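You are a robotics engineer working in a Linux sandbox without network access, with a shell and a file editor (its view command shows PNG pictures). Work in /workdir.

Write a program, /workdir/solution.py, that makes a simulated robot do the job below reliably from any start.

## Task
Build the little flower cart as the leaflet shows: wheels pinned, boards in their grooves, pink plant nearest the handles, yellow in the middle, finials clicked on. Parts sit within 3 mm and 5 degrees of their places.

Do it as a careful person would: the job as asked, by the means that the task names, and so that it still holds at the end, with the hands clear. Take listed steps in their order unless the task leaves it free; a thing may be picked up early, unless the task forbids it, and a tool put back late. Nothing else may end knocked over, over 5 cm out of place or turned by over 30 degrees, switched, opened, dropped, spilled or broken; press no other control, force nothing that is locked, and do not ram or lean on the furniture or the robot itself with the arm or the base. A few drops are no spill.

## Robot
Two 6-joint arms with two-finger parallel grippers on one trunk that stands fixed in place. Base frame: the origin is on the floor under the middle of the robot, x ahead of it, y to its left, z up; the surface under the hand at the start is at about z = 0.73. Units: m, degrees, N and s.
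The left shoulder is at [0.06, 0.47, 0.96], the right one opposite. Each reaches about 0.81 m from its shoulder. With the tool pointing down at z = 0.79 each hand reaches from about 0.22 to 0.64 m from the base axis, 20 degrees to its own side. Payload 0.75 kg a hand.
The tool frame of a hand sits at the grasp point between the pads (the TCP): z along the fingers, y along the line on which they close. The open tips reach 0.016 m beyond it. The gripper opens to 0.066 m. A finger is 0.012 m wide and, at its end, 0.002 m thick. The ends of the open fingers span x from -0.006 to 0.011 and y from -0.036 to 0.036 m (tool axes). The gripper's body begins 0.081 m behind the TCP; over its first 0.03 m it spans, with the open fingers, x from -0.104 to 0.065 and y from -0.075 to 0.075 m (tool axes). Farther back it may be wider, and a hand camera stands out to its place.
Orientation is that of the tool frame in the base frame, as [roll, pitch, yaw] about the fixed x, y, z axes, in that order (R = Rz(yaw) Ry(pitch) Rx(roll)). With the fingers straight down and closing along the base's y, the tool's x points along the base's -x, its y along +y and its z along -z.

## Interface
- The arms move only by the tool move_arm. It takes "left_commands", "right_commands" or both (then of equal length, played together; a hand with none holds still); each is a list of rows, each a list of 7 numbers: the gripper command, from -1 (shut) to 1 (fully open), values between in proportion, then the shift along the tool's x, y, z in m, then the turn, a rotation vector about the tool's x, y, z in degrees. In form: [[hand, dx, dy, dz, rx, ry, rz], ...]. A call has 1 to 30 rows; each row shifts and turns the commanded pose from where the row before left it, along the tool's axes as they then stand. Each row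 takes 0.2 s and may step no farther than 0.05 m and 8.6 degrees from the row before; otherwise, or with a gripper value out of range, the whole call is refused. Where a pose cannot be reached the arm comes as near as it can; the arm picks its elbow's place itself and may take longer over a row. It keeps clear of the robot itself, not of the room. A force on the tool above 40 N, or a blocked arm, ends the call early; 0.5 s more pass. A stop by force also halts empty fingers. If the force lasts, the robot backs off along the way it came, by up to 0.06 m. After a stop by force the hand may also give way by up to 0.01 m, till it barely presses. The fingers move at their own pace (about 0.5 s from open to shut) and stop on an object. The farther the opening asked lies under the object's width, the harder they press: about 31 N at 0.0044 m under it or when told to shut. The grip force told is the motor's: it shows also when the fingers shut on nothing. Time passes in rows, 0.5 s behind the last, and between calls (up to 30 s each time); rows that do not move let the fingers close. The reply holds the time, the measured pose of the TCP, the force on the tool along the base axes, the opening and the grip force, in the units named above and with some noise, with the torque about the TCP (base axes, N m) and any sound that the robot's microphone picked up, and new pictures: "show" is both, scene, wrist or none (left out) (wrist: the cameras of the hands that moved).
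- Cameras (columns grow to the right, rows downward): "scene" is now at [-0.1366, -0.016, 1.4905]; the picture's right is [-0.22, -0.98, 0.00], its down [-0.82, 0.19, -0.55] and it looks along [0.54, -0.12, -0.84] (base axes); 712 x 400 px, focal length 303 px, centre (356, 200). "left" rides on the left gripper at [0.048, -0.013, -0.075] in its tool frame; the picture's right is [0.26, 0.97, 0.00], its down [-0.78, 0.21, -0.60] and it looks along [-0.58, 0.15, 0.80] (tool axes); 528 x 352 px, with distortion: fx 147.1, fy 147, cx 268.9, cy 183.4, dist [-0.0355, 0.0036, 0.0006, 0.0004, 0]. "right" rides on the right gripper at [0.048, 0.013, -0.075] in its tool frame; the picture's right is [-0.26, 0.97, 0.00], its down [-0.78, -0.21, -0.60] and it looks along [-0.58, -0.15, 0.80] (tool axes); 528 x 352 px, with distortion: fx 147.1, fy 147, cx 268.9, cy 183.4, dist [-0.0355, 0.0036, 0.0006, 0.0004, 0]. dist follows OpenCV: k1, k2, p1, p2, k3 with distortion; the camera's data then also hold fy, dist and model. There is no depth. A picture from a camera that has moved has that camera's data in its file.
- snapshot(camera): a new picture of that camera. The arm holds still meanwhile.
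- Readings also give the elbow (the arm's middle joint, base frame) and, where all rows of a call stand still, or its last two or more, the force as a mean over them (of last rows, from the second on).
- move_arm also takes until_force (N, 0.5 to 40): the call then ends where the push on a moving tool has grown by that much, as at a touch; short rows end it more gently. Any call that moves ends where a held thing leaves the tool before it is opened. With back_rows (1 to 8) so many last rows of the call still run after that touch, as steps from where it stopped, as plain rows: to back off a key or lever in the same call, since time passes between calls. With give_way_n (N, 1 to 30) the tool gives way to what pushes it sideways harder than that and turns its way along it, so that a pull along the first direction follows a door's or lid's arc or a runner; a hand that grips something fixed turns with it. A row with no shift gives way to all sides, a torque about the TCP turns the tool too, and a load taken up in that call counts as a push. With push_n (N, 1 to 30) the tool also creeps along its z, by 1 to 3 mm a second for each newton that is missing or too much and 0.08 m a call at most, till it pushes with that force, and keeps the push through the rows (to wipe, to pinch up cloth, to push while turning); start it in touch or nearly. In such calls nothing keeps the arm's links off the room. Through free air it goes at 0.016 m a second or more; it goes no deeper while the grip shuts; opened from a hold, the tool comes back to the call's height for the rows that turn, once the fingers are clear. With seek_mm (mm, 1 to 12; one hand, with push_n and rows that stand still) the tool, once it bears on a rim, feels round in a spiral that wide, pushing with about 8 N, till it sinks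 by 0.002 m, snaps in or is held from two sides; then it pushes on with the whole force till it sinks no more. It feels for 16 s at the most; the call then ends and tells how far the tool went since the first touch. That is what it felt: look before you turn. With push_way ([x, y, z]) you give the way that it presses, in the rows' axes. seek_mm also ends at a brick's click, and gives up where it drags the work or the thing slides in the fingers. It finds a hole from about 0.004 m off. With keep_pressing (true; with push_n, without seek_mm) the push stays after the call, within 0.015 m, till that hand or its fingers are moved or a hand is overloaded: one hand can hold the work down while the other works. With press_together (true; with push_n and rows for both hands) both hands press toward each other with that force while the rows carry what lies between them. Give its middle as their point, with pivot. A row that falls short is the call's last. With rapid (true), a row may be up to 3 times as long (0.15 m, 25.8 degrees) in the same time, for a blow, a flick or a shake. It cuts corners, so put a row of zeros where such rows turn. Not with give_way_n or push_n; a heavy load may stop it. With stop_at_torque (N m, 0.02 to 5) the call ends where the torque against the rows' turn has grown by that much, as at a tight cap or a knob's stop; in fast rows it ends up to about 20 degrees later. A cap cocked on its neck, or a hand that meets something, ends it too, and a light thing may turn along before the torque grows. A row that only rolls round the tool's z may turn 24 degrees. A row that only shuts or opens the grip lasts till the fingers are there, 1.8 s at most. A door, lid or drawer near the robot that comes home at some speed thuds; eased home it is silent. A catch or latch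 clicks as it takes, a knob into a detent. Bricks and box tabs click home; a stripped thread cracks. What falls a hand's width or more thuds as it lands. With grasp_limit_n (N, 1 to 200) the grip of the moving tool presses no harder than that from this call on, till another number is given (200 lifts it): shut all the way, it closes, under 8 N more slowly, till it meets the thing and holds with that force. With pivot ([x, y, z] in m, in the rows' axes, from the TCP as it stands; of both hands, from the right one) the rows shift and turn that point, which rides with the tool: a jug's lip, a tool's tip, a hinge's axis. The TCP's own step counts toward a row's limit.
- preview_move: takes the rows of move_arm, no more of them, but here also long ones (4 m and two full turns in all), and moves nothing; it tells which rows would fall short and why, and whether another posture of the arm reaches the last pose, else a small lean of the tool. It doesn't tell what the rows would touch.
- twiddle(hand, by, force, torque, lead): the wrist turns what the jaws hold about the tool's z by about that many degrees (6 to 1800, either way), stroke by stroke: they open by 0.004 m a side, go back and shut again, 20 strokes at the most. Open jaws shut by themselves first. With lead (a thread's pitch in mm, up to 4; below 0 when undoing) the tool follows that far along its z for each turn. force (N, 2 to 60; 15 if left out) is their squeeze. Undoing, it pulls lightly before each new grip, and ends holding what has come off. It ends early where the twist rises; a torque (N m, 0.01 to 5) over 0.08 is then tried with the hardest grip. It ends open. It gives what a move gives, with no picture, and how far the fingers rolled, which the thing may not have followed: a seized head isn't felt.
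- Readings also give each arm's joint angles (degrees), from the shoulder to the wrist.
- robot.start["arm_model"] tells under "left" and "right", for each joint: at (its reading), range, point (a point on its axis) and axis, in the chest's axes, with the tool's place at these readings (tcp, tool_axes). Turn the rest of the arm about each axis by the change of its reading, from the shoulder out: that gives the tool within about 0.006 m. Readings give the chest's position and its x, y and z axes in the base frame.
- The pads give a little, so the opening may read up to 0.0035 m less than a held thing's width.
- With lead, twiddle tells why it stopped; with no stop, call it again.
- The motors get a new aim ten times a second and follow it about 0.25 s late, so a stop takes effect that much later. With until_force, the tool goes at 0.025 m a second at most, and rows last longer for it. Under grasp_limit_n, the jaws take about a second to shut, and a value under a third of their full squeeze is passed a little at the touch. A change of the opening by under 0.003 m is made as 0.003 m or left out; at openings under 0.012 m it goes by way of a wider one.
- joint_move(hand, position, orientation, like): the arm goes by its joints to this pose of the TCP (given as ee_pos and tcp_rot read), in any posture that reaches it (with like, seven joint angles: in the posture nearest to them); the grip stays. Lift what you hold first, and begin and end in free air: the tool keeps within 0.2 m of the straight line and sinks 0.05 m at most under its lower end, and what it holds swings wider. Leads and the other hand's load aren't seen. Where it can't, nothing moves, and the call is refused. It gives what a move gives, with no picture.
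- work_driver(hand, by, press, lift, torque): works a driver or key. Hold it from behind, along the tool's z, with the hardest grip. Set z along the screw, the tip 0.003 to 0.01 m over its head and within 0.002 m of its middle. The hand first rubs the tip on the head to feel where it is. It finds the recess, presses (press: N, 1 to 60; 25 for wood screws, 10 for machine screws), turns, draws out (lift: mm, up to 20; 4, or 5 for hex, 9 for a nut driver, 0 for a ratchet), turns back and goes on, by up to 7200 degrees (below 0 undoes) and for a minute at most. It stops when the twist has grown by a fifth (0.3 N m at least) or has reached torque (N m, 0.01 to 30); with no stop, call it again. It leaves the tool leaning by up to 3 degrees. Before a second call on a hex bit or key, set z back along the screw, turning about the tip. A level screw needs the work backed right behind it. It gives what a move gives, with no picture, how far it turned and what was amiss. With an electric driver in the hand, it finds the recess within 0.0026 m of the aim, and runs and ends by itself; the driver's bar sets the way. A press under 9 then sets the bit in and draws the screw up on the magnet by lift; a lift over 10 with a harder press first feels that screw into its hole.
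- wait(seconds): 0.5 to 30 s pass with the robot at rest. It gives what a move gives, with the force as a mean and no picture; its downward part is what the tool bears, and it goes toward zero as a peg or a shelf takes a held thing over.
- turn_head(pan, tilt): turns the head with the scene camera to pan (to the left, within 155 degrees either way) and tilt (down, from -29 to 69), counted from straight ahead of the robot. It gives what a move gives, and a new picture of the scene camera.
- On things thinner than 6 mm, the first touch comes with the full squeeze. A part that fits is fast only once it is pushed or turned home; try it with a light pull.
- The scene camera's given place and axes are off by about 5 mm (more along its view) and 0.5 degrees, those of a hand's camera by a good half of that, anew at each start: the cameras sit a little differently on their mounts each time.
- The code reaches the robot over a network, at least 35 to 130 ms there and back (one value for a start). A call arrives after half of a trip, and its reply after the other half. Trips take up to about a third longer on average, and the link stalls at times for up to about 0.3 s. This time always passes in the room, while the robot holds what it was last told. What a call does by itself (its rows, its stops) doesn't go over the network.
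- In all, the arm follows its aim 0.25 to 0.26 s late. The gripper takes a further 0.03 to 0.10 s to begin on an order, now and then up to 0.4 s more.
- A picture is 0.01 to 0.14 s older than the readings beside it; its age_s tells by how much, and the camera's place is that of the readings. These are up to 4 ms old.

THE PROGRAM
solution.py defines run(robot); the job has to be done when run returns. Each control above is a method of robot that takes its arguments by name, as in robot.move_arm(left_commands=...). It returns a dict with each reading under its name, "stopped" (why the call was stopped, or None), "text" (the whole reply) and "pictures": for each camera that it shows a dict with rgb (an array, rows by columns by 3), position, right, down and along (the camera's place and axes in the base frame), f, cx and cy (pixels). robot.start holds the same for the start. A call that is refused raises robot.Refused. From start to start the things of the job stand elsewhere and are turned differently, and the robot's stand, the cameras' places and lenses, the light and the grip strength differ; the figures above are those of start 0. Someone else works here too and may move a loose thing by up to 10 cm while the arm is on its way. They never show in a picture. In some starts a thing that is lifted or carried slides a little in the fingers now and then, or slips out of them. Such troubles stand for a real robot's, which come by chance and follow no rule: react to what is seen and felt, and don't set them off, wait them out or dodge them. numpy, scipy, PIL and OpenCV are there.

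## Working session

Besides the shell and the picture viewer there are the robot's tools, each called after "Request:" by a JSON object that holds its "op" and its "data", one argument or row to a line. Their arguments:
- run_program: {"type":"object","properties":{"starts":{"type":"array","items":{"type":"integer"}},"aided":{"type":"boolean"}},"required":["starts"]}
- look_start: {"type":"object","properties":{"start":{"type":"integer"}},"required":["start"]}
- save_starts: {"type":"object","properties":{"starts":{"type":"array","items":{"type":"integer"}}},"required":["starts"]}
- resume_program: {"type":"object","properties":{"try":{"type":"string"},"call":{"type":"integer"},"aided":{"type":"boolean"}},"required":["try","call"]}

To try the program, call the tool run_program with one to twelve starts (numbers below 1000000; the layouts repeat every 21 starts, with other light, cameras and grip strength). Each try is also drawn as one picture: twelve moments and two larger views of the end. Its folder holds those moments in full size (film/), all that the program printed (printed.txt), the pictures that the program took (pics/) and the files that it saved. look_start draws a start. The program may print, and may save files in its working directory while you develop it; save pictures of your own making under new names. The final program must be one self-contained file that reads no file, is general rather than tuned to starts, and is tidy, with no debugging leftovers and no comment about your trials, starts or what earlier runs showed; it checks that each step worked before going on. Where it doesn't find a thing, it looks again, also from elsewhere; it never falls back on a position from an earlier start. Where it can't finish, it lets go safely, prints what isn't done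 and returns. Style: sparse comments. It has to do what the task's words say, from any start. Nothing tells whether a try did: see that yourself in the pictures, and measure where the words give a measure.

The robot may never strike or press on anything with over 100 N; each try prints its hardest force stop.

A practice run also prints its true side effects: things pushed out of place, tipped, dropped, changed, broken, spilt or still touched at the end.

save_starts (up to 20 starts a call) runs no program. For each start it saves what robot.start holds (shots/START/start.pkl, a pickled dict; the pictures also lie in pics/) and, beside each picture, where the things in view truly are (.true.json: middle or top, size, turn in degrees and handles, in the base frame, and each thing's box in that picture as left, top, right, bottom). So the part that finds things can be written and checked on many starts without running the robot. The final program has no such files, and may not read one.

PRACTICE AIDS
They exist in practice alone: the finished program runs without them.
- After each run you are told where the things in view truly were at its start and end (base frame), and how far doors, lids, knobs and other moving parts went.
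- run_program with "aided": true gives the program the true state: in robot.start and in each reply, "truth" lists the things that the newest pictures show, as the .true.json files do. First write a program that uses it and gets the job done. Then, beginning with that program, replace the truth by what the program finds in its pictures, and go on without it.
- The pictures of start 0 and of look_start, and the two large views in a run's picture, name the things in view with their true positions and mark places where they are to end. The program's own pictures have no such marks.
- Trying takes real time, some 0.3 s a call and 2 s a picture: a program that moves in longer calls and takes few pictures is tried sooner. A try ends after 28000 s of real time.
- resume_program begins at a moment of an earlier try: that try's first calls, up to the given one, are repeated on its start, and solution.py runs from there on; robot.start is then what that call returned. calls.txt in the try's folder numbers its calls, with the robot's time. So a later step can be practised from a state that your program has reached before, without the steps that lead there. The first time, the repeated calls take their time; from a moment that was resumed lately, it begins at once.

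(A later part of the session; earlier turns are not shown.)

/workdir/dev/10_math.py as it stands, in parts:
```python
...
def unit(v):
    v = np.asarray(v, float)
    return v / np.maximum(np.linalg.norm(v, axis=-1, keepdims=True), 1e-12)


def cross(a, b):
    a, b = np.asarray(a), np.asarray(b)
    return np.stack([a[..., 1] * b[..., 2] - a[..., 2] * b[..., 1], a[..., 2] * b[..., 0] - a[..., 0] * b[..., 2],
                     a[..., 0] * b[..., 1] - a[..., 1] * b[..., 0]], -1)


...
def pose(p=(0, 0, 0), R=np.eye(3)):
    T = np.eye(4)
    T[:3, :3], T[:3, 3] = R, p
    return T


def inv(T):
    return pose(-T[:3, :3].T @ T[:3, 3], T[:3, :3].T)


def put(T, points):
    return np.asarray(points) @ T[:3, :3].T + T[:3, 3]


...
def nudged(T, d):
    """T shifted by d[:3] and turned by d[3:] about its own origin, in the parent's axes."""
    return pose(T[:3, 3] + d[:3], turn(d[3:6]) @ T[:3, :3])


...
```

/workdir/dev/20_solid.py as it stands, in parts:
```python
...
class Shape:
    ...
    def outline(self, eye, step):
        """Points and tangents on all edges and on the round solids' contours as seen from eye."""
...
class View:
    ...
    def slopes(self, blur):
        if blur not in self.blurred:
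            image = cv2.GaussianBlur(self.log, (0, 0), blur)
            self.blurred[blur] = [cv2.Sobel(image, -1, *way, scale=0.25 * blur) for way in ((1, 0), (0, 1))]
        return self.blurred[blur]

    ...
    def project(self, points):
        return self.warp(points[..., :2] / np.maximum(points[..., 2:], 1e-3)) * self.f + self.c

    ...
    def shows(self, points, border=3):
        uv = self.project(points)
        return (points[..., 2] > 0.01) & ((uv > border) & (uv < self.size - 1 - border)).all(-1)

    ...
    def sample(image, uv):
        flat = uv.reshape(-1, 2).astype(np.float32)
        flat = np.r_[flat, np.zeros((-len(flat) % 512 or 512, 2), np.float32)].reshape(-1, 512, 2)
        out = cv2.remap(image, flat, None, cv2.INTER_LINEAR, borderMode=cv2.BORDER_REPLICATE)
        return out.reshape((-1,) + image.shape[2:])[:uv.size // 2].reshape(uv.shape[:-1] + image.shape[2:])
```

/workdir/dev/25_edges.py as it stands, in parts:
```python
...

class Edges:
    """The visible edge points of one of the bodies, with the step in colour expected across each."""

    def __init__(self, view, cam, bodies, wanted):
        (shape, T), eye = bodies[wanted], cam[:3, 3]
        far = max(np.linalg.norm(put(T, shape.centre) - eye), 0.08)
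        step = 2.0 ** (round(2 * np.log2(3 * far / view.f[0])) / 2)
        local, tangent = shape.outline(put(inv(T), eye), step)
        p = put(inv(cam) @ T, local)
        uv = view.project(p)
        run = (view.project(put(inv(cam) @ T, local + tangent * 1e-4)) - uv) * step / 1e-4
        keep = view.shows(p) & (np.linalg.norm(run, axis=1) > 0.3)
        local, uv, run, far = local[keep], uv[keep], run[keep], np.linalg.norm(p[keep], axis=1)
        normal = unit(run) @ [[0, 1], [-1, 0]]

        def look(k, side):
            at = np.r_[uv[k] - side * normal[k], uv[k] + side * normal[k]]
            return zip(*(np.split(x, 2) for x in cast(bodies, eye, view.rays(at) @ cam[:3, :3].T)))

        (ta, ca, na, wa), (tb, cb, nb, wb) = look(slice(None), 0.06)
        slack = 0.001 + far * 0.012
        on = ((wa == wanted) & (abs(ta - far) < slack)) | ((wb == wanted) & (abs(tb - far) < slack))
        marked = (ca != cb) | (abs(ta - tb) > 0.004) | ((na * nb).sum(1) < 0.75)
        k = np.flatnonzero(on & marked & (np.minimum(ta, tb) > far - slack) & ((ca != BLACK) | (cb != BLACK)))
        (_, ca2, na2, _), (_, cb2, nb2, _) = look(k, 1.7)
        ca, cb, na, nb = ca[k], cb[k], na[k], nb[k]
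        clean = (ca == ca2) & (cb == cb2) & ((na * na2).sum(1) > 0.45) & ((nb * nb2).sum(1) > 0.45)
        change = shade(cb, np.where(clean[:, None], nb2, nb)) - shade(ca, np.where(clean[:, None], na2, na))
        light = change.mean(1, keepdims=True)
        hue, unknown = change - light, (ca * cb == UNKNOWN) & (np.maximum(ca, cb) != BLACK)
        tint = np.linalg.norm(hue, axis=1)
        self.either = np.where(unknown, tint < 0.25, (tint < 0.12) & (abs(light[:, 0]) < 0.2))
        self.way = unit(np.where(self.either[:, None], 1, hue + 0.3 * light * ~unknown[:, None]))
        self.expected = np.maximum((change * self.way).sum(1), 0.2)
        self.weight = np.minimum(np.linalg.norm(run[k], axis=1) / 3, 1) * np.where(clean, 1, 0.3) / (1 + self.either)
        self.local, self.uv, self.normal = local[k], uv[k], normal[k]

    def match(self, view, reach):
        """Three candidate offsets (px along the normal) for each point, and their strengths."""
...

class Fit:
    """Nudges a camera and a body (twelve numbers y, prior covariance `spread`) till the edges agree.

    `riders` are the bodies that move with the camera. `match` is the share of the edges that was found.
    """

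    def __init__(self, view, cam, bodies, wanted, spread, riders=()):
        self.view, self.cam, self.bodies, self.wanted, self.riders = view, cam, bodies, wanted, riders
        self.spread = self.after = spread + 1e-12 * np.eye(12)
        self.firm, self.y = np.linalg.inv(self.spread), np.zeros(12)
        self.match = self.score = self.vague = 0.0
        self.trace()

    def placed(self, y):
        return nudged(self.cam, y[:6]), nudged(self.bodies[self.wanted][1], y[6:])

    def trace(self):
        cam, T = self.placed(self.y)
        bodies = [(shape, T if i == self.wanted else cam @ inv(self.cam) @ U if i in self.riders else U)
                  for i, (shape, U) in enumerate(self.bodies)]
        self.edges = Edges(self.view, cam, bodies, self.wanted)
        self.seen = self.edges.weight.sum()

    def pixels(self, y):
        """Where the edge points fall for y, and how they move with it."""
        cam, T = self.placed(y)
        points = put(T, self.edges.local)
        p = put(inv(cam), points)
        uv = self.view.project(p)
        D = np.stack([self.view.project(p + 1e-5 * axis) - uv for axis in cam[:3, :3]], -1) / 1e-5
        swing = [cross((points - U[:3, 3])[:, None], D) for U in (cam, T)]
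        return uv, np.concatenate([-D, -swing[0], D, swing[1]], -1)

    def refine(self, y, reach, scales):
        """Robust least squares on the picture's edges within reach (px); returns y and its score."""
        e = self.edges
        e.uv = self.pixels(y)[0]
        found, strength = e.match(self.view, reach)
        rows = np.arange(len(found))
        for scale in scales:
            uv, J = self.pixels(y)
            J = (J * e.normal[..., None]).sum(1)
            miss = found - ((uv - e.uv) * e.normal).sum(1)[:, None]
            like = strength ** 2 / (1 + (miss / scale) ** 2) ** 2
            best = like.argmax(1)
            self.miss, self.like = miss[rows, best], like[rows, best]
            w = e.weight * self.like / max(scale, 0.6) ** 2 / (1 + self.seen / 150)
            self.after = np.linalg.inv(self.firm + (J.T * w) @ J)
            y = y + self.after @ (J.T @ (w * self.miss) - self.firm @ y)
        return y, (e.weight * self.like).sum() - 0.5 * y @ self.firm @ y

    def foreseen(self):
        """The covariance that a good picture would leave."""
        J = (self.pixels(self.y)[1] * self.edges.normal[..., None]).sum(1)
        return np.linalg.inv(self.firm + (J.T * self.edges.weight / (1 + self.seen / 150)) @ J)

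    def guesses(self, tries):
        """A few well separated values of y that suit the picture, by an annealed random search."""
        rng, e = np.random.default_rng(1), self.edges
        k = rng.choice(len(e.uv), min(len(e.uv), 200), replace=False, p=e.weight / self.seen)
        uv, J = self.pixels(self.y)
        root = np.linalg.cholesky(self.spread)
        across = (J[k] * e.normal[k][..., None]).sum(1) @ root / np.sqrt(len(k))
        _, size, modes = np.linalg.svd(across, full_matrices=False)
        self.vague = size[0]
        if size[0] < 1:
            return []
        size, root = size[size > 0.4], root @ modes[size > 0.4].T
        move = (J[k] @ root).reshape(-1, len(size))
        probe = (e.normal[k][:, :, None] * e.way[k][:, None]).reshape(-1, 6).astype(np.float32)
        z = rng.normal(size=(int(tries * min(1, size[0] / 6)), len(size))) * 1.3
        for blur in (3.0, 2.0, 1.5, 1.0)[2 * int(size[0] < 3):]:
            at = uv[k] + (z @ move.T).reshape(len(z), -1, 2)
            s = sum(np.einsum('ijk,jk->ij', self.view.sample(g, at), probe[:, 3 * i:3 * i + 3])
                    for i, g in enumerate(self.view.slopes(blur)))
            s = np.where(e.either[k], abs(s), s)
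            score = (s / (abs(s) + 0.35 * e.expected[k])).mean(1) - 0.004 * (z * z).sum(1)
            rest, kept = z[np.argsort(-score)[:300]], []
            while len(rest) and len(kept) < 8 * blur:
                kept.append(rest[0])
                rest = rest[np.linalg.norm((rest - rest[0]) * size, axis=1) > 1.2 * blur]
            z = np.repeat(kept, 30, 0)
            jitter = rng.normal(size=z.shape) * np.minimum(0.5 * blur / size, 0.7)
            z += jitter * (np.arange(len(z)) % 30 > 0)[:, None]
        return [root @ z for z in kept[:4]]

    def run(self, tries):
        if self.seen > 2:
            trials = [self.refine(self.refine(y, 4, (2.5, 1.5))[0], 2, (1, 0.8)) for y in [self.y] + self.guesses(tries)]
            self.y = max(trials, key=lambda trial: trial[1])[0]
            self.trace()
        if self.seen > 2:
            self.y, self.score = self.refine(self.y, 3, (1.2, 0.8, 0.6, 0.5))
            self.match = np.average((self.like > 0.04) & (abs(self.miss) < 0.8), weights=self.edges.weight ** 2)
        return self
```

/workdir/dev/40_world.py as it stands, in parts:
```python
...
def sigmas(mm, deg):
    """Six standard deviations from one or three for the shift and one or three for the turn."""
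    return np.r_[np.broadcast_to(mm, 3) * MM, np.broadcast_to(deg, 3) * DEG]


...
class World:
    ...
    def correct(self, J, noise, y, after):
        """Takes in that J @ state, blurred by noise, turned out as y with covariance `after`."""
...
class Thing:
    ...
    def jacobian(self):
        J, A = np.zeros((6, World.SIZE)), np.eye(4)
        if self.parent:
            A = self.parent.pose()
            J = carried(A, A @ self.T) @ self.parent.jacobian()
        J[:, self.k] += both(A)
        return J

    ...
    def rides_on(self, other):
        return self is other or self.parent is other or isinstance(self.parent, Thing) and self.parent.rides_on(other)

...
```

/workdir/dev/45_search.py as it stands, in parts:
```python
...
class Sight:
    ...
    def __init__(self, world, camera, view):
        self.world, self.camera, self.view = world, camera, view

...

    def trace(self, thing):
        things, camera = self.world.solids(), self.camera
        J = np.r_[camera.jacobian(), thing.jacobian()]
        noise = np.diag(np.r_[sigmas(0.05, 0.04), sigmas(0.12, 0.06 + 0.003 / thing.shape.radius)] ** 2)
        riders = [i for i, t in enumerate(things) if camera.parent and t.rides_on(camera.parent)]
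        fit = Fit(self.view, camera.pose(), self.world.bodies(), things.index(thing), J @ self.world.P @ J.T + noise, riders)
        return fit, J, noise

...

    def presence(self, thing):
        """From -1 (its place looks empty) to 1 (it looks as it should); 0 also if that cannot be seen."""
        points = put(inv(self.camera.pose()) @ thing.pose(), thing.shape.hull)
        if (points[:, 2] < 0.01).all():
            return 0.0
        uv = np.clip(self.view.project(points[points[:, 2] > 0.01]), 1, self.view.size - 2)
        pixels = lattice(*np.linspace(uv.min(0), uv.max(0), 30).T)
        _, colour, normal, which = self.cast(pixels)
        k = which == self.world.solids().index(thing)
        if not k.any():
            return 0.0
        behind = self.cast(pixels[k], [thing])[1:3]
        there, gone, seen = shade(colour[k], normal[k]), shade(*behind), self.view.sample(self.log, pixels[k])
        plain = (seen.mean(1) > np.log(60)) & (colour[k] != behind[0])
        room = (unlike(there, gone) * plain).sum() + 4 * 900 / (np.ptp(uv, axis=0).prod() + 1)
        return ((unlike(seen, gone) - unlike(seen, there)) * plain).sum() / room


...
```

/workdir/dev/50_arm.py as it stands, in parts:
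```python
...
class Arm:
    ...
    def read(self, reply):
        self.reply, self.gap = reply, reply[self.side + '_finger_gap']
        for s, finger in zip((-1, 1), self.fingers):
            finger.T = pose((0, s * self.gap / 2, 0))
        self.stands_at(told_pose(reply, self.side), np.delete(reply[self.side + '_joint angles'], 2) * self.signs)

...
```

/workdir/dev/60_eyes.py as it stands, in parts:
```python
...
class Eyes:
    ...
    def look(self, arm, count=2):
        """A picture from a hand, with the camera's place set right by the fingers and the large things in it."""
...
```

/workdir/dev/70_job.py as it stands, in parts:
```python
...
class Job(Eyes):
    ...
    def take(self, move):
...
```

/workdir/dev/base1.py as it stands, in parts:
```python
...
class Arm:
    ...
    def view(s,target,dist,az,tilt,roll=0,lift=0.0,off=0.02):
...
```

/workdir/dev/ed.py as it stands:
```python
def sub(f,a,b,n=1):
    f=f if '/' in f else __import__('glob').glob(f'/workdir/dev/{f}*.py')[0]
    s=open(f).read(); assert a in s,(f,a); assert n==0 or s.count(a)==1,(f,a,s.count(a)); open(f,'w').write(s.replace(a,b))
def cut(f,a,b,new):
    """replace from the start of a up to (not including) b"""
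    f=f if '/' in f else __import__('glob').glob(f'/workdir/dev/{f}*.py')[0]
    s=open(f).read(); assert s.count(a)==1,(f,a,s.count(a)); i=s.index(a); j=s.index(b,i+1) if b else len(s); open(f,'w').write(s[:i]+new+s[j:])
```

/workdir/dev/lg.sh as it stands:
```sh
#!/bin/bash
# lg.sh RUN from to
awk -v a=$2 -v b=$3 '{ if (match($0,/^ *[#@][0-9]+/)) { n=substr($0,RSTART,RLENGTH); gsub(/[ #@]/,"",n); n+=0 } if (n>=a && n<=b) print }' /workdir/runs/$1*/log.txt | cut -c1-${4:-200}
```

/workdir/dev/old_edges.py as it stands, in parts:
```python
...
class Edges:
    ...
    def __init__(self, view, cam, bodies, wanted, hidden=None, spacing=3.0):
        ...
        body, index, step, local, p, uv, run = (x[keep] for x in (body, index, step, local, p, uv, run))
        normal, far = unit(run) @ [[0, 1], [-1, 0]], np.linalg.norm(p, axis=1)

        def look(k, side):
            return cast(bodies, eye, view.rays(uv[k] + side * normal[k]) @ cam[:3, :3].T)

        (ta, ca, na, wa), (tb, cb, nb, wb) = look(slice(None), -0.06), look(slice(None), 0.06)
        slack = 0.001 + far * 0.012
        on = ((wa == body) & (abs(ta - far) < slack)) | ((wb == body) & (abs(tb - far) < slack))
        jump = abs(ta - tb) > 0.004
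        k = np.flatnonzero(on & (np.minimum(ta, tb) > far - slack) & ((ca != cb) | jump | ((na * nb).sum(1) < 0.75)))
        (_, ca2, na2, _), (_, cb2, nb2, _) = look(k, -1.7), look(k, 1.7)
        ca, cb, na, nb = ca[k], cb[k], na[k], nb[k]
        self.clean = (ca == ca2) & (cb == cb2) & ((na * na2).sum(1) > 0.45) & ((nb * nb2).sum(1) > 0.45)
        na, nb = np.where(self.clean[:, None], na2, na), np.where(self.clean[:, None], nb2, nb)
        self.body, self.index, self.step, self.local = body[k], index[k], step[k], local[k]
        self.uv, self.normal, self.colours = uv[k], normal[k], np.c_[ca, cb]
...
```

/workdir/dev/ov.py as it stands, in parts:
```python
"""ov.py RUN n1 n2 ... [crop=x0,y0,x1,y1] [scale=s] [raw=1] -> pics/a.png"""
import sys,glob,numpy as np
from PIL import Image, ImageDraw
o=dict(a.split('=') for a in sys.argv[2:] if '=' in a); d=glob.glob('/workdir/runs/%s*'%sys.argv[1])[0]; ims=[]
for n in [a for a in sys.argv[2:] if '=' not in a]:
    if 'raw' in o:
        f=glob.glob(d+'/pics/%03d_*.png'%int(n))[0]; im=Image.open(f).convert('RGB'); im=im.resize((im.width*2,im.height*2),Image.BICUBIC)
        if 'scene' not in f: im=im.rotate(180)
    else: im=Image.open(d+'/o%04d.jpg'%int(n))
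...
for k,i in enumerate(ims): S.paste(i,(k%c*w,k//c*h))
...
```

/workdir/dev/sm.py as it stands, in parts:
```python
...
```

```bash
cd /workdir && python dev/sm.py 029 && dev/lg.sh 029_start2 0 140 260
```

```text
029_start0  |0@0
   TRUTH@9 side board [473.,312.,755.] -87.0
   TRUTH@9 cart wheel [612.,-224.,782.] -88.0
   TRUTH@9 canopy pole [617.,-334.,813.] -88.0
   TRUTH@9 ball finial [607.,45.,739.] 159.0
   |1@38 chas:l0.2 chas:r0.3
   TRUTH@100 cart chassis [349.,-47.,777.] -10.0
   RECOVER@100 the chassis is not where it was
   chas:r0.1 |2@165 whee:r0.1w... |3@241 whee:r0.6... |4@299 linc:r0.5w.. |5@382 linc:r3.9w.. |6@464 tail:l0.7w
   RECOVER@516 left arm: it found no way there; nothing moved
  w.... |7@623 side:l0.2w.... |8@759 side:l0.2w..... |9@905 pink:r0.2w.. |10@975 yell:r0.0w.. |11@1063 purp:r0.0w.. |12@1137 pole:r0.8w
   TRUTH@1168 leaflet [834.,37.,863.] -91.0
  .. |13@1210 pole:r0.0w.. |14@1296 cano:l0.8w
   RECOVER@1330 the cart is not where it was
  w.. |15@1395 fini:l2.0w.. |16@1466 fini:l3.3 fini:l1.6w.. |17@1567<snap><snap>
   END@1627 18
029_start2  |0@0
   TRUTH@10 side board [425.,353.,755.] -99.0
   TRUTH@10 cart wheel [624.,-245.,782.] -86.0
   TRUTH@10 canopy pole [631.,-354.,813.] -86.0
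   ?fini ?fini
   TRUTH@15 linch pin [628.,-305.,756.] -86.0
   TRUTH@19 ball finial [629.,373.,739.] -156.0
   |1@39 pink:r0.0 chas:l0.4
   TRUTH@89 leaflet [835.,-34.,863.] -91.0
   |2@124 ?fini ?fini whee:r0.1w... |3@203 ?fini ?fini whee:r0.7w... |4@284 ?fini ?fini ?fini ?fini ?linc ?fini ?fini ?linc ?fini ?linc ?linc ?linc ?linc ?linc ?linc ?linc ?linc ?linc ?linc ?linc ?linc
   RECOVER@349 no hand gets a view
   ?fini ?linc ?fini ?linc ?fini ?linc ?fini ?linc ?fini ?linc ?linc ?linc ?linc ?linc ?linc ?linc ?linc ?linc ?linc ?linc ?linc
   RECOVER@419 no hand gets a view
   ?fini ?linc ?fini ?linc ?fini ?linc ?fini ?linc ?fini ?linc ?linc ?linc ?linc ?linc ?linc ?linc ?linc ?linc ?linc ?linc ?linc
   RECOVER@488 no hand gets a view
   ?fini ?linc ?fini ?linc ?fini ?linc ?fini ?linc ?fini ?linc ?linc ?linc ?linc ?linc ?linc ?linc ?linc ?linc ?linc ?linc ?linc
   RECOVER@557 no hand gets a view
   ?fini ?linc ?fini ?linc ?fini ?linc ?fini ?linc ?fini ?linc ?linc ?linc ?linc ?linc ?linc ?linc ?linc ?linc ?linc ?linc ?linc
   RECOVER@625 no hand gets a view
   ?fini ?linc ?fini ?linc ?fini ?linc ?fini ?linc ?fini ?linc ?linc ?linc ?linc ?linc ?linc ?linc ?linc ?linc ?linc ?linc ?linc
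   RECOVER@694 no hand gets a view
   ?fini ?linc ?fini ?linc ?fini ?linc ?fini ?linc ?fini ?linc ?linc ?linc ?linc ?linc ?linc ?linc ?linc ?linc ?linc ?linc ?linc
   RECOVER@764 no hand gets a view
   ?fini ?linc ?fini ?linc ?fini ?linc ?fini ?linc ?fini ?linc ?linc ?linc ?linc ?linc ?linc ?linc ?linc ?linc ?linc ?linc ?linc
   Traceback@833 (most recent call last):
029_start4  |0@0
   TRUTH@9 side board [397.,325.,755.] -91.0
   TRUTH@9 cart wheel [670.,-242.,782.] -117.0
   TRUTH@9 canopy pole [620.,-339.,813.] -117.0
   TRUTH@9 ball finial [576.,495.,739.] -61.0
   |1@41 chas:r0.2 |2@79 whee:r0.1w... |3@158 whee:r1.4w... |4@230 linc:r0.6w.. |5@326 linc:r5.3w.. |6@412 tail:l0.7w.... |7@524 side:l0.2w.... |8@656 side:l0.2w.... |9@775 ?fini pink:l1.4
   TRUTH@781 leaflet [833.,-10.,863.] -90.0
  w.. |10@843 yell:r0.0
   TRUTH@854 yellow potted plant [416.,-272.,766.] -9.0
   RECOVER@854 the yellow plant is not where it was
   yell:r0.0w. |11@948 purp:r0.1w.. |12@1018 pole:r0.9w.. |13@1101 pole:r0.0w.. |14@1178 cano:l0.3w.
   RECOVER@1244 the cart is not where it was
  w... |15@1328 fini:l1.9w.. |16@1398 fini:l2.2w.. |17@1465<snap><snap>
   END@1526 18
#0 0s STEP 0 cpu 0
#10 24s TRUTH side board [425.,353.,755.] -99.0
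#10 24s TRUTH cart wheel [624.,-245.,782.] -86.0
#10 24s TRUTH canopy pole [631.,-354.,813.] -86.0
#10 24s find wheel rack [592.2 -308.7 730.0 | -0.0 -0.0 -86.9]
#10 24s find board rack [424.1 340.6 730.0 | -0.0 -0.0 -98.6]
#10 24s find canopy [666.5 168.2 730.0 | 0.0 -0.0 90.0]
#10 24s find chassis [479.1 25.0 730.0 | 0.0 -0.0 -83.4]
#10 24s find pink plant [406.8 -185.4 730.0 | -0.0 -0.0 0.0]
#10 24s find yellow plant [435.1 -390.7 730.0 | 0.0 0.0 -0.0]
#10 24s find purple plant [218.0 -246.6 730.0 | 0.0 0.0 0.0]
#10 24s find finial False
#10 24s find finial False
#15 49s TRUTH linch pin [628.,-305.,756.] -86.0
  @10 scene: wheel 0.98/51~2.0 (wheel 0.70) board 0.93/95~2.1 (board 0.69) canopy 0.92/152~3.0 (canopy 0.50) chassi 0.75/184~1.4 (chassi 0.63) pink 0.87/14~1.8 (pink 0.59) yellow 0.84/14~1.4 (yellow 0.48) !purple 0.50/3~1.6 (purple 0.57) finial 0.98/9~0.1 (fin
#19 58s TRUTH ball finial [629.,373.,739.] -156.0
  @15 left: finger 0.98/68 finger 0.92/52 chassi 0.70/467~11.5 canopy 0.90/263~2.2 board 0.60/104~3.0 wheel 0.84/62~2.4 wheel 0.44/46~0.6 (wheel 0.67) wheel 0.63/56~0.5 (wheel 0.60) linch 0.54/13~0.4 (linch 0.41) side 0.75/58~0.8 (side 0.46) side 0.82/50~0.1 (
  @19 left: finger 1.00/67 finger 1.00/54 !board 0.35/176~4.1 chassi 0.47/29~4.1 canopy 0.84/26~0.9 side 0.54/92~0.6 (side 0.55) side 0.68/117~0.4 (side 0.52) tail 0.54/54~0.5 (tail 0.49)
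  @23 left: finger 0.97/66 finger 0.93/51 chassi 0.72/249~1.4 board 0.52/191~0.5 canopy 0.92/75~1.0 pink 0.93/14~1.3 (pink 0.58) yellow 0.87/8~0.7 (yellow 0.40) wheel 0.57/16~0.2 (wheel 0.34) side 0.45/86~0.2 (side 0.61) side 0.76/152~0.0 (side 0.43) tail 0.76
  @30 right: finger 1.00/50 finger 0.95/61 chassi 0.57/442~13.3 canopy 0.49/245~7.0 !wheel 0.34/75~5.8 !pink 0.24/21~0.5 !yellow 0.09/18~0.3 !wheel 0.14/33~0.2 !pole 0.02/17~0.1 !linch 0.11/9~0.3 !wheel 0.13/39~0.4 !pole 0.01/17~0.2 !linch 0.10/12~0.5
  @35 right: finger 0.98/52 finger 1.00/60 !wheel 0.24/100~9.1 !canopy 0.08/42~0.9 !pole 0.11/70~7.3 !linch 0.00/9~0.0 !wheel 0.12/81~0.1 pole 0.68/81~14.0 (pole 0.65) !linch 0.16/14~0.4
  @39 right: finger 0.82/48 finger 1.00/61 wheel 0.74/178~1.4 !chassi 0.03/35~0.1 !wheel 0.20/129~0.7 pole 0.96/84~0.7 (pole 0.74) !linch 0.40/20~0.5 wheel 0.66/123~0.8 (wheel 0.12) pole 0.87/71~0.3 (pole 0.70)
#39 101s STEP 1 cpu 17
#39 101s TAKE pink plant right cost 0.0 g0 skew 0 [413.5 -173.1 730.0 | -0.0 -0.0 0.0] tilt 0 0
  @44 right: finger 1.00/51 finger 0.94/54 canopy 0.94/140~8.0 chassi 0.81/140~1.4 pink 0.68/50~0.9 (pink 0.51)
#56 120s gap 44.5
  @49 right: finger 0.98/52 finger 0.92/58 canopy 0.92/130~0.2 chassi 0.82/129~0.4 pink 0.74/53~0.2 (pink 0.47)
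  @64 right: chassi 0.66/65~2.3 !canopy 0.19/23~0.3 pink 0.78/81~0.3
  @79 right: finger 0.96/52 finger 1.00/62 chassi 0.80/126~1.8 canopy 0.95/116~0.4 pink 0.62/50~0.6
#79 142s TAKE chassis left cost 0.4 g0 skew 0 [485.2 40.3 730.0 | -0.0 0.0 -82.3] tilt 0 0
#89 167s TRUTH leaflet [835.,-34.,863.] -91.0
  @89 left: finger 0.98/59 finger 0.97/57 chassi 0.77/689~1.8 canopy 0.92/158~0.7 (chassi 0.65)
#96 174s gap 17.9
  @93 left: finger 0.93/61 finger 0.93/57 chassi 0.76/669~0.2 canopy 0.89/163~0.2 (chassi 0.68)
  @109 left: board 0.90/80~2.0 canopy 0.91/67~2.1 chassi 0.79/791~1.0
  @124 left: finger 0.99/58 finger 0.97/57 chassi 0.78/686~0.8 canopy 0.97/104~0.2 chassi 0.78/686~0.1
#124 198s STEP 2 cpu 21
#125 198s find finial False
#125 198s find finial False
  @125 scene: (wheel 0.70) (board 0.66) (canopy -0.07) (chassi 0.53) (pink 0.57) (yellow 0.49) (purple 0.02)
#125 198s TAKE wheel right cost 0.1 g0 skew 0 [568.8 -245.9 782.0 | 90.0 0.0 -85.3] tilt 0 0
  @134 right: finger 0.97/54 finger 0.98/53 canopy 0.86/168~1.0 wheel 0.94/84~1.9 wheel 0.68/52~0.2 (wheel 0.69)
  @139 right: finger 0.97/54 finger 0.95/53 canopy 0.85/168~0.4 wheel 0.89/82~0.3 wheel 0.56/67~0.1 (wheel 0.65)
```

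```bash
cd /workdir && python dev/ov.py 029_start2 15 30 35 39 scale=0.9 && dev/lg.sh 029_start2 280 320 400
```

```text
  @281 left: finger 0.94/59 finger 1.00/61 chassi 0.83/191~0.2 wheel 0.73/49~0.7 !wheel 0.33/120~0.2 (wheel 0.55)
#284 397s RELEASED wheel [[0.,-0.2,0.1],[-0.1,-0.2,0.1]] [40.0 62.0 39.1 | 89.6 -80.0 0.1]
#284 397s STEP 4 cpu 33
#285 397s find finial False
#285 397s find finial False
  @285 scene: (wheel 0.60) (board 0.72) (canopy 0.50) (chassi 0.58) (pink 0.56) (yellow 0.47) (purple 0.00) finial 1.00/12~0.6 (finial 0.15) finial 1.00/9~1.9 (finial 0.13) finial 0.99/12~0.6 (finial 0.15) finial 1.00/9~1.8 (finial 0.13)
  @289 right: finger 1.00/55 finger 0.92/52 canopy 0.87/170~1.6 !wheel 0.38/120~2.5 chassi 0.92/28~1.1 !linch 0.30/15~2.3
#293 416s find finial False
#293 416s find finial False
#293 416s find linch pin False
  @293 scene: (wheel 0.68) (board 0.71) (canopy 0.48) (chassi 0.59) (pink 0.56) (yellow 0.49) (purple -0.04) finial 1.00/9~0.2 (finial 0.16) finial 1.00/10~0.2 (finial 0.16)
#294 416s find finial False
#294 416s find finial False
#294 416s find linch pin False
  @294 scene: (wheel 0.69) (board 0.70) (canopy 0.48) (chassi 0.59) (pink 0.56) (yellow 0.48) (purple -0.03) finial 1.00/9~0.5 (finial 0.15) finial 1.00/8~0.6 (finial 0.15)
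#295 416s find finial [622.9 377.8 738.6 | 0.0 81.0 -143.5]
#295 416s find finial False
#295 416s find linch pin False
  @295 scene: (wheel 0.69) (board 0.71) (canopy 0.48) (chassi 0.59) (pink 0.56) (yellow 0.49) (purple -0.03) finial 0.95/8~0.3 (finial 0.17) finial 1.00/9~1.3 (finial 0.16)
#300 433s find linch pin False
  @300 right: finger 1.00/57 finger 0.97/52 chassi 0.82/235~2.2 wheel 0.85/118~2.3 canopy 0.97/32~1.2
#304 442s find linch pin False
  @304 right: finger 0.99/56 finger 0.89/53 wheel 0.62/97~2.7 canopy 0.65/55~0.7
#309 451s find linch pin False
  @309 right: finger 1.00/57 finger 0.94/52 canopy 0.92/338~1.5 wheel 0.55/137~1.1 !linch 0.08/8~5.6 !linch 0.21/12~7.5
#314 463s find linch pin False
  @314 right: finger 1.00/57 finger 0.89/52
#318 470s find linch pin False
  @318 right: finger 0.96/55 finger 0.99/48 canopy 0.98/93~2.5 wheel 0.85/88~1.2 !linch 0.19/23~2.5 !linch 0.19/31~10.2
```

View /workdir/pics/a.png

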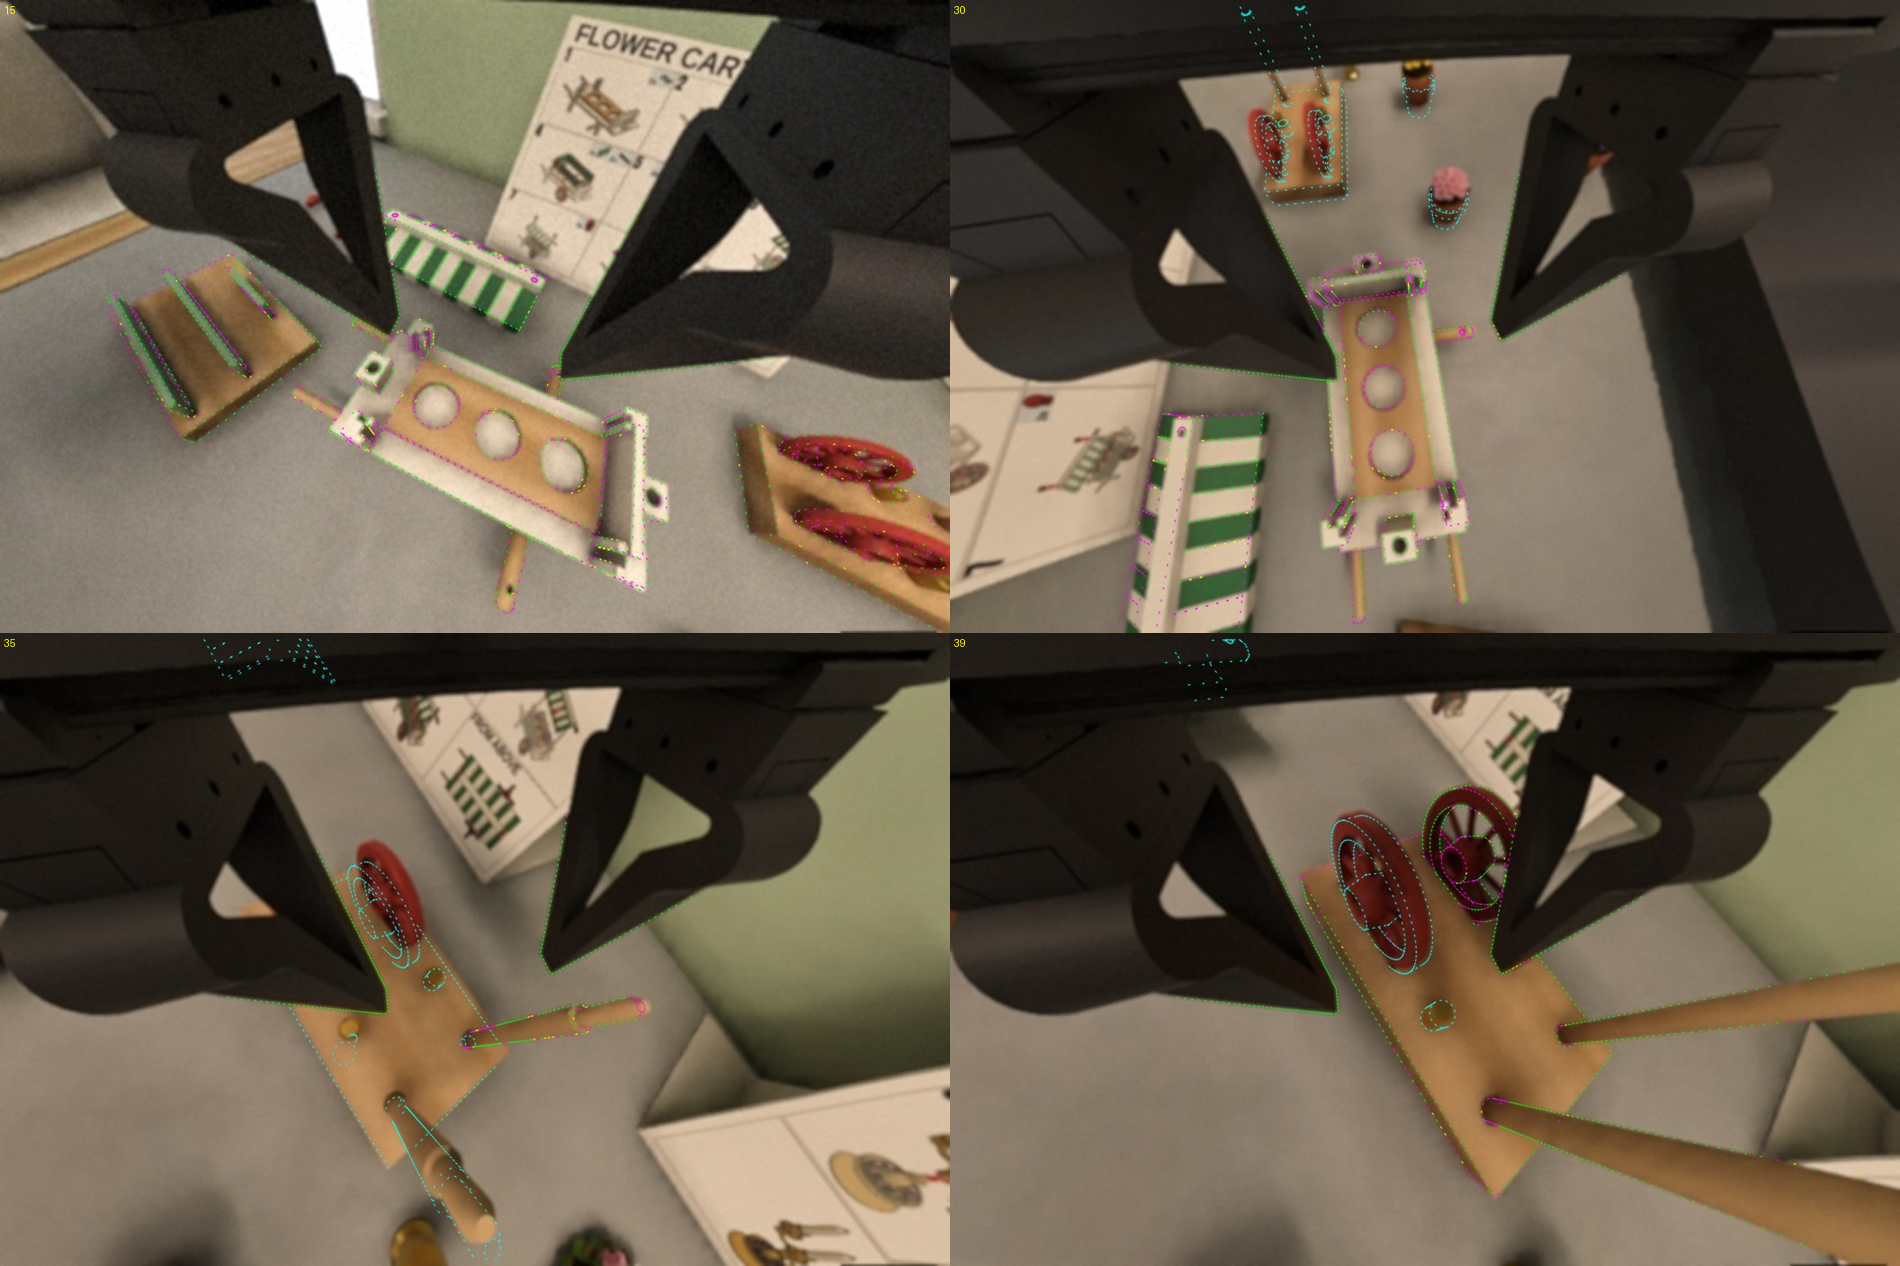

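```bash
cd /workdir && cp -r dev /workdir/dev_backup_029 && cat > /tmp/e1.py <<'EOF'
exec(open('/workdir/dev/ed.py').read())
cut('25','class Edges:','        def look(k, side):','''class Edges:
    """The visible edge points of some of the bodies, with the step in colour expected across each."""

    def __init__(self, view, cam, bodies, wanted):
        eye, lines = cam[:3, 3], []
        for k, (shape, T) in enumerate(bodies[i] for i in wanted):
            far = max(np.linalg.norm(put(T, shape.centre) - eye), 0.08)
            step = 2.0 ** (round(2 * np.log2(3 * far / view.f[0])) / 2)
            local, tangent = shape.outline(put(inv(T), eye), step)
            lines.append((np.full(len(local), k), local, *put(inv(cam) @ T, [local, local + tangent * step / 100])))
        owner, local, p, beside = map(np.concatenate, zip(*lines))
        uv = view.project(p)
        run = (view.project(beside) - uv) * 100
        keep = view.shows(p) & (np.linalg.norm(run, axis=1) > 0.3)
        owner, local, uv, run, far = owner[keep], local[keep], uv[keep], run[keep], np.linalg.norm(p[keep], axis=1)
        normal, body = unit(run) @ [[0, 1], [-1, 0]], np.take(wanted, owner)

''')
sub('25','((wa == wanted) & (abs(ta - far) < slack)) | ((wb == wanted) & (abs(tb - far) < slack))','((wa == body) & (abs(ta - far) < slack)) | ((wb == body) & (abs(tb - far) < slack))')
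sub('25','''        self.local, self.uv, self.normal = local[k], uv[k], normal[k]
''','''        self.owner, self.local, self.uv, self.normal = owner[k], local[k], uv[k], normal[k]
        self.seen = np.bincount(self.owner, self.weight, len(wanted))
        self.trust = self.weight / (1 + self.seen[self.owner] / 150)
''')
cut('25','class Fit:',None,'''class Fit:
    """Nudges a camera and some bodies (six numbers each in y, prior covariance `spread`) till the edges agree.

    `riders` are the bodies that move with the camera. `match` is the share of the edges that was found.
    """

    def __init__(self, view, cam, bodies, wanted, spread, riders):
        self.view, self.cam, self.bodies, self.wanted, self.riders = view, cam, bodies, wanted, riders
        self.spread = self.after = spread
        self.firm, self.y = np.linalg.inv(spread), np.zeros(len(spread))
        self.match = self.score = self.vague = 0.0
        self.matches, self.good = np.zeros(len(wanted)), np.zeros(len(wanted), bool)
        self.trace()

    def placed(self, y):
        return nudged(self.cam, y[:6]), [nudged(self.bodies[i][1], d) for i, d in zip(self.wanted, y[6:].reshape(-1, 6))]

    def trace(self):
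        cam, poses = self.placed(self.y)
        bodies = [(shape, poses[self.wanted.index(i)] if i in self.wanted else cam @ inv(self.cam) @ T if i in self.riders else T)
                  for i, (shape, T) in enumerate(self.bodies)]
        self.edges = Edges(self.view, cam, bodies, self.wanted)
        self.seen = self.edges.seen.sum()

    def pixels(self, y):
        """Where the edge points fall for y, and how they move with it."""
        (cam, poses), e, n = self.placed(y), self.edges, len(self.edges.owner)
        T = np.array(poses)[e.owner]
        points = np.einsum('nij,nj->ni', T[:, :3, :3], e.local) + T[:, :3, 3]
        p = put(inv(cam), points)
        uv = self.view.project(p)
        D = np.stack([self.view.project(p + 1e-5 * axis) - uv for axis in cam[:3, :3]], -1) / 1e-5
        J = np.zeros((n, 2, len(poses) + 1, 6))
        J[:, :, 0] = -np.concatenate([D, cross((points - cam[:3, 3])[:, None], D)], -1)
        J[np.arange(n), :, e.owner + 1] = np.concatenate([D, cross((points - T[:, :3, 3])[:, None], D)], -1)
        return uv, J.reshape(n, 2, len(y))

    def refine(self, y, reach, scales):
        """Robust least squares on the picture's edges within reach (px); returns y and its score."""
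        e = self.edges
        e.uv = self.pixels(y)[0]
        found, strength = e.match(self.view, reach)
        rows = np.arange(len(found))
        for scale in scales:
            uv, J = self.pixels(y)
            J = np.einsum('nij,ni->nj', J, e.normal)
            miss = found - ((uv - e.uv) * e.normal).sum(1)[:, None]
            like = strength ** 2 / (1 + (miss / scale) ** 2) ** 2
            best = like.argmax(1)
            self.miss, self.like = miss[rows, best], like[rows, best]
            w = e.trust * self.like / max(scale, 0.6) ** 2
            self.after = np.linalg.inv(self.firm + (J.T * w) @ J)
            y = y + self.after @ (J.T @ (w * self.miss) - self.firm @ y)
        return y, (e.weight * self.like).sum() - 0.5 * y @ self.firm @ y

    def settle(self, y):
        for _ in range(1 + 2 * (self.vague > 4)):
            y = self.refine(y, 4, (2.5, 1.5))[0]
        return self.refine(y, 2, (1, 0.8))

    def foreseen(self):
        """The covariance that a good picture would leave."""
        J = np.einsum('nij,ni->nj', self.pixels(self.y)[1], self.edges.normal)
        return np.linalg.inv(self.firm + (J.T * self.edges.trust) @ J)

    def guesses(self, tries):
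        """A few well separated values of y that suit the picture, by an annealed random search."""
        rng, e = np.random.default_rng(1), self.edges
        k = rng.choice(len(e.uv), min(len(e.uv), 250), replace=False, p=e.trust / e.trust.sum())
        uv, J = self.pixels(self.y)
        root = np.linalg.cholesky(self.spread)
        across = np.einsum('nij,ni->nj', J[k], e.normal[k]) @ root / np.sqrt(len(k))
        _, size, modes = np.linalg.svd(across, full_matrices=False)
        self.vague = size[0]
        if size[0] < 1:
            return []
        size, root = size[size > 0.4], root @ modes[size > 0.4].T
        move = (J[k] @ root).reshape(-1, len(size))
        probe = (e.normal[k][:, :, None] * e.way[k][:, None]).reshape(-1, 6).astype(np.float32)
        z = rng.normal(size=(int(tries * min(1, size[0] / 6)), len(size))) * 1.3
        for blur in (3.0, 2.0, 1.5, 1.0)[2 * int(size[0] < 3):]:
            at = uv[k] + (z @ move.T).reshape(len(z), -1, 2)
            s = sum(np.einsum('ijk,jk->ij', self.view.sample(g, at), probe[:, 3 * i:3 * i + 3])
                    for i, g in enumerate(self.view.slopes(blur)))
            s = np.where(e.either[k], abs(s), s)
            score = (s / (abs(s) + 0.35 * e.expected[k])).mean(1) - 0.004 * (z * z).sum(1)
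            rest, kept = z[np.argsort(-score)[:300]], []
            while len(rest) and len(kept) < 8 * blur:
                kept.append(rest[0])
                rest = rest[np.linalg.norm((rest - rest[0]) * size, axis=1) > 1.2 * blur]
            z = np.repeat(kept, 30, 0)
            jitter = rng.normal(size=z.shape) * np.minimum(0.5 * blur / size, 0.7)
            z += jitter * (np.arange(len(z)) % 30 > 0)[:, None]
        return [root @ z for z in kept[:4]]

    def run(self, tries=2500):
        if self.seen > 2:
            self.y = max(map(self.settle, [self.y] + self.guesses(tries)), key=lambda trial: trial[1])[0]
            self.trace()
        if self.seen > 2 and self.vague > 4:
            self.y = self.settle(self.y)[0]
        if self.seen > 2:
            e = self.edges
            self.y, self.score = self.refine(self.y, 3, (1.2, 0.8, 0.6, 0.5))
            hits, total = (np.bincount(e.owner, e.weight ** 2 * w, len(e.seen)) for w in ((self.like > 0.04) & (abs(self.miss) < 0.8), 1))
            self.match, self.matches = hits.sum() / total.sum(), hits / (total + 1e-9)
            self.good = (e.seen > 3) & (self.matches > min(0.38 + 0.02 * self.vague, 0.55))
            self.good &= e.seen[self.good].sum() > max(min(3 + 2 * self.vague, 30), 0.25 * self.seen)
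            if self.good.any() and not self.good[e.owner].all():
                e.trust *= self.good[e.owner]
                self.y = self.refine(self.y, 2, (0.6, 0.5))[0]
        return self
''')
cut('45','    def trace(self, thing):','    def presence(','''    def trace(self, *things):
        solids, camera = self.world.solids(), self.camera
        J = np.concatenate([node.jacobian() for node in (camera, *things)])
        noise = np.diag(np.concatenate([sigmas(0.05, 0.04)] + [sigmas(0.12, 0.06 + 0.003 / t.shape.radius) for t in things]) ** 2)
        riders = [i for i, t in enumerate(solids) if camera.parent and t.rides_on(camera.parent)]
        fit = Fit(self.view, camera.pose(), self.world.bodies(), list(map(solids.index, things)), J @ self.world.P @ J.T + noise, riders)
        fit.J, fit.noise = J, noise
        return fit

    def fit(self, *things, doubting=()):
        """Fits the things' edges, corrects the world by them and returns those that were found.

        After a poor match it tries again, less sure of those in `doubting`.
        """
        fit = self.trace(*things).run()
        if doubting and fit.seen > 10 and fit.match < 0.6:
            kept = self.world.P.copy()
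            for node in doubting:
                node.unsettle()
            bold = self.trace(*things).run()
            if bold.good.any() and bold.match > fit.match + 0.1 + 2 / fit.seen:
                fit = bold
            else:
                self.world.P = kept
        if fit.good.any():
            self.world.correct(fit.J, fit.noise, fit.y, fit.after)
        found = list(itertools.compress(things, fit.good))
        self.found += found
        return found

''')
sub('45','self.world, self.camera, self.view = world, camera, view','self.world, self.camera, self.view, self.found = world, camera, view, []')
EOF
python /tmp/e1.py; grep -n "\.fit(\|\.trace(\|anchors" dev/[0-9]*.py
```

```text
dev/25_edges.py:81:        self.trace()
dev/25_edges.py:167:            self.trace()
dev/45_search.py:76:        fit = self.trace(*things).run()
dev/45_search.py:81:            bold = self.trace(*things).run()
dev/60_eyes.py:79:            sight.fit(finger)
dev/60_eyes.py:80:        marks = [(sight.trace(p)[0].seen, i, p) for i, p in enumerate(self.loose()) if p.found() and p.shape.radius > 0.09]
dev/60_eyes.py:81:        sight.anchors = [p for seen, _, p in sorted(marks, reverse=True)[:count] if seen > 15 and sight.fit(p).good]
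dev/60_eyes.py:93:                trials.append((sight.trace(part)[0].run(1000).score + 5 * (U is T), U))
dev/60_eyes.py:97:            if (sight.fit(part).good or sight.camera is self.head) and sight.presence(part) + quality > 0.25:
dev/60_eyes.py:108:                presence, fit = sight.presence(part), sight.trace(part)[0].run(300)
dev/60_eyes.py:156:            fit, J, noise = Sight(world, arm.camera, arm.view).trace(thing)
dev/60_eyes.py:172:        sight.fit(self.leaflet)
dev/60_eyes.py:177:                    for part in sight.anchors:
dev/60_eyes.py:180:                        if part.found() and part.shape.radius < 0.09 and sight.trace(part)[0].seen > 8 and sight.fit(part).good:
dev/60_eyes.py:191:            part.inspected = sight.fit(part).good and sight.presence(part) > 0.1
dev/65_fit.py:31:        return np.sqrt(np.mean([np.trace(M @ spread @ M.T) for M in tips]))
dev/65_fit.py:58:            seen |= {thing for thing in dict.fromkeys((self.cart, self.base, self.part)) if sight.fit(thing).good}
dev/65_fit.py:114:            sight.fit(part)
dev/65_fit.py:122:        self.job.look(self.arm).fit(self.part)
dev/70_job.py:54:            seen = part in sight.anchors or sight.fit(part).good or part.parent in sight.anchors
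dev/70_job.py:82:        self.look(arm).fit(part)
dev/70_job.py:90:        self.look(arm).fit(part)
dev/70_job.py:208:            if not sight.fit(self.canopy).good or not sight.fit(finial).good and sight.presence(finial) < 0:
```

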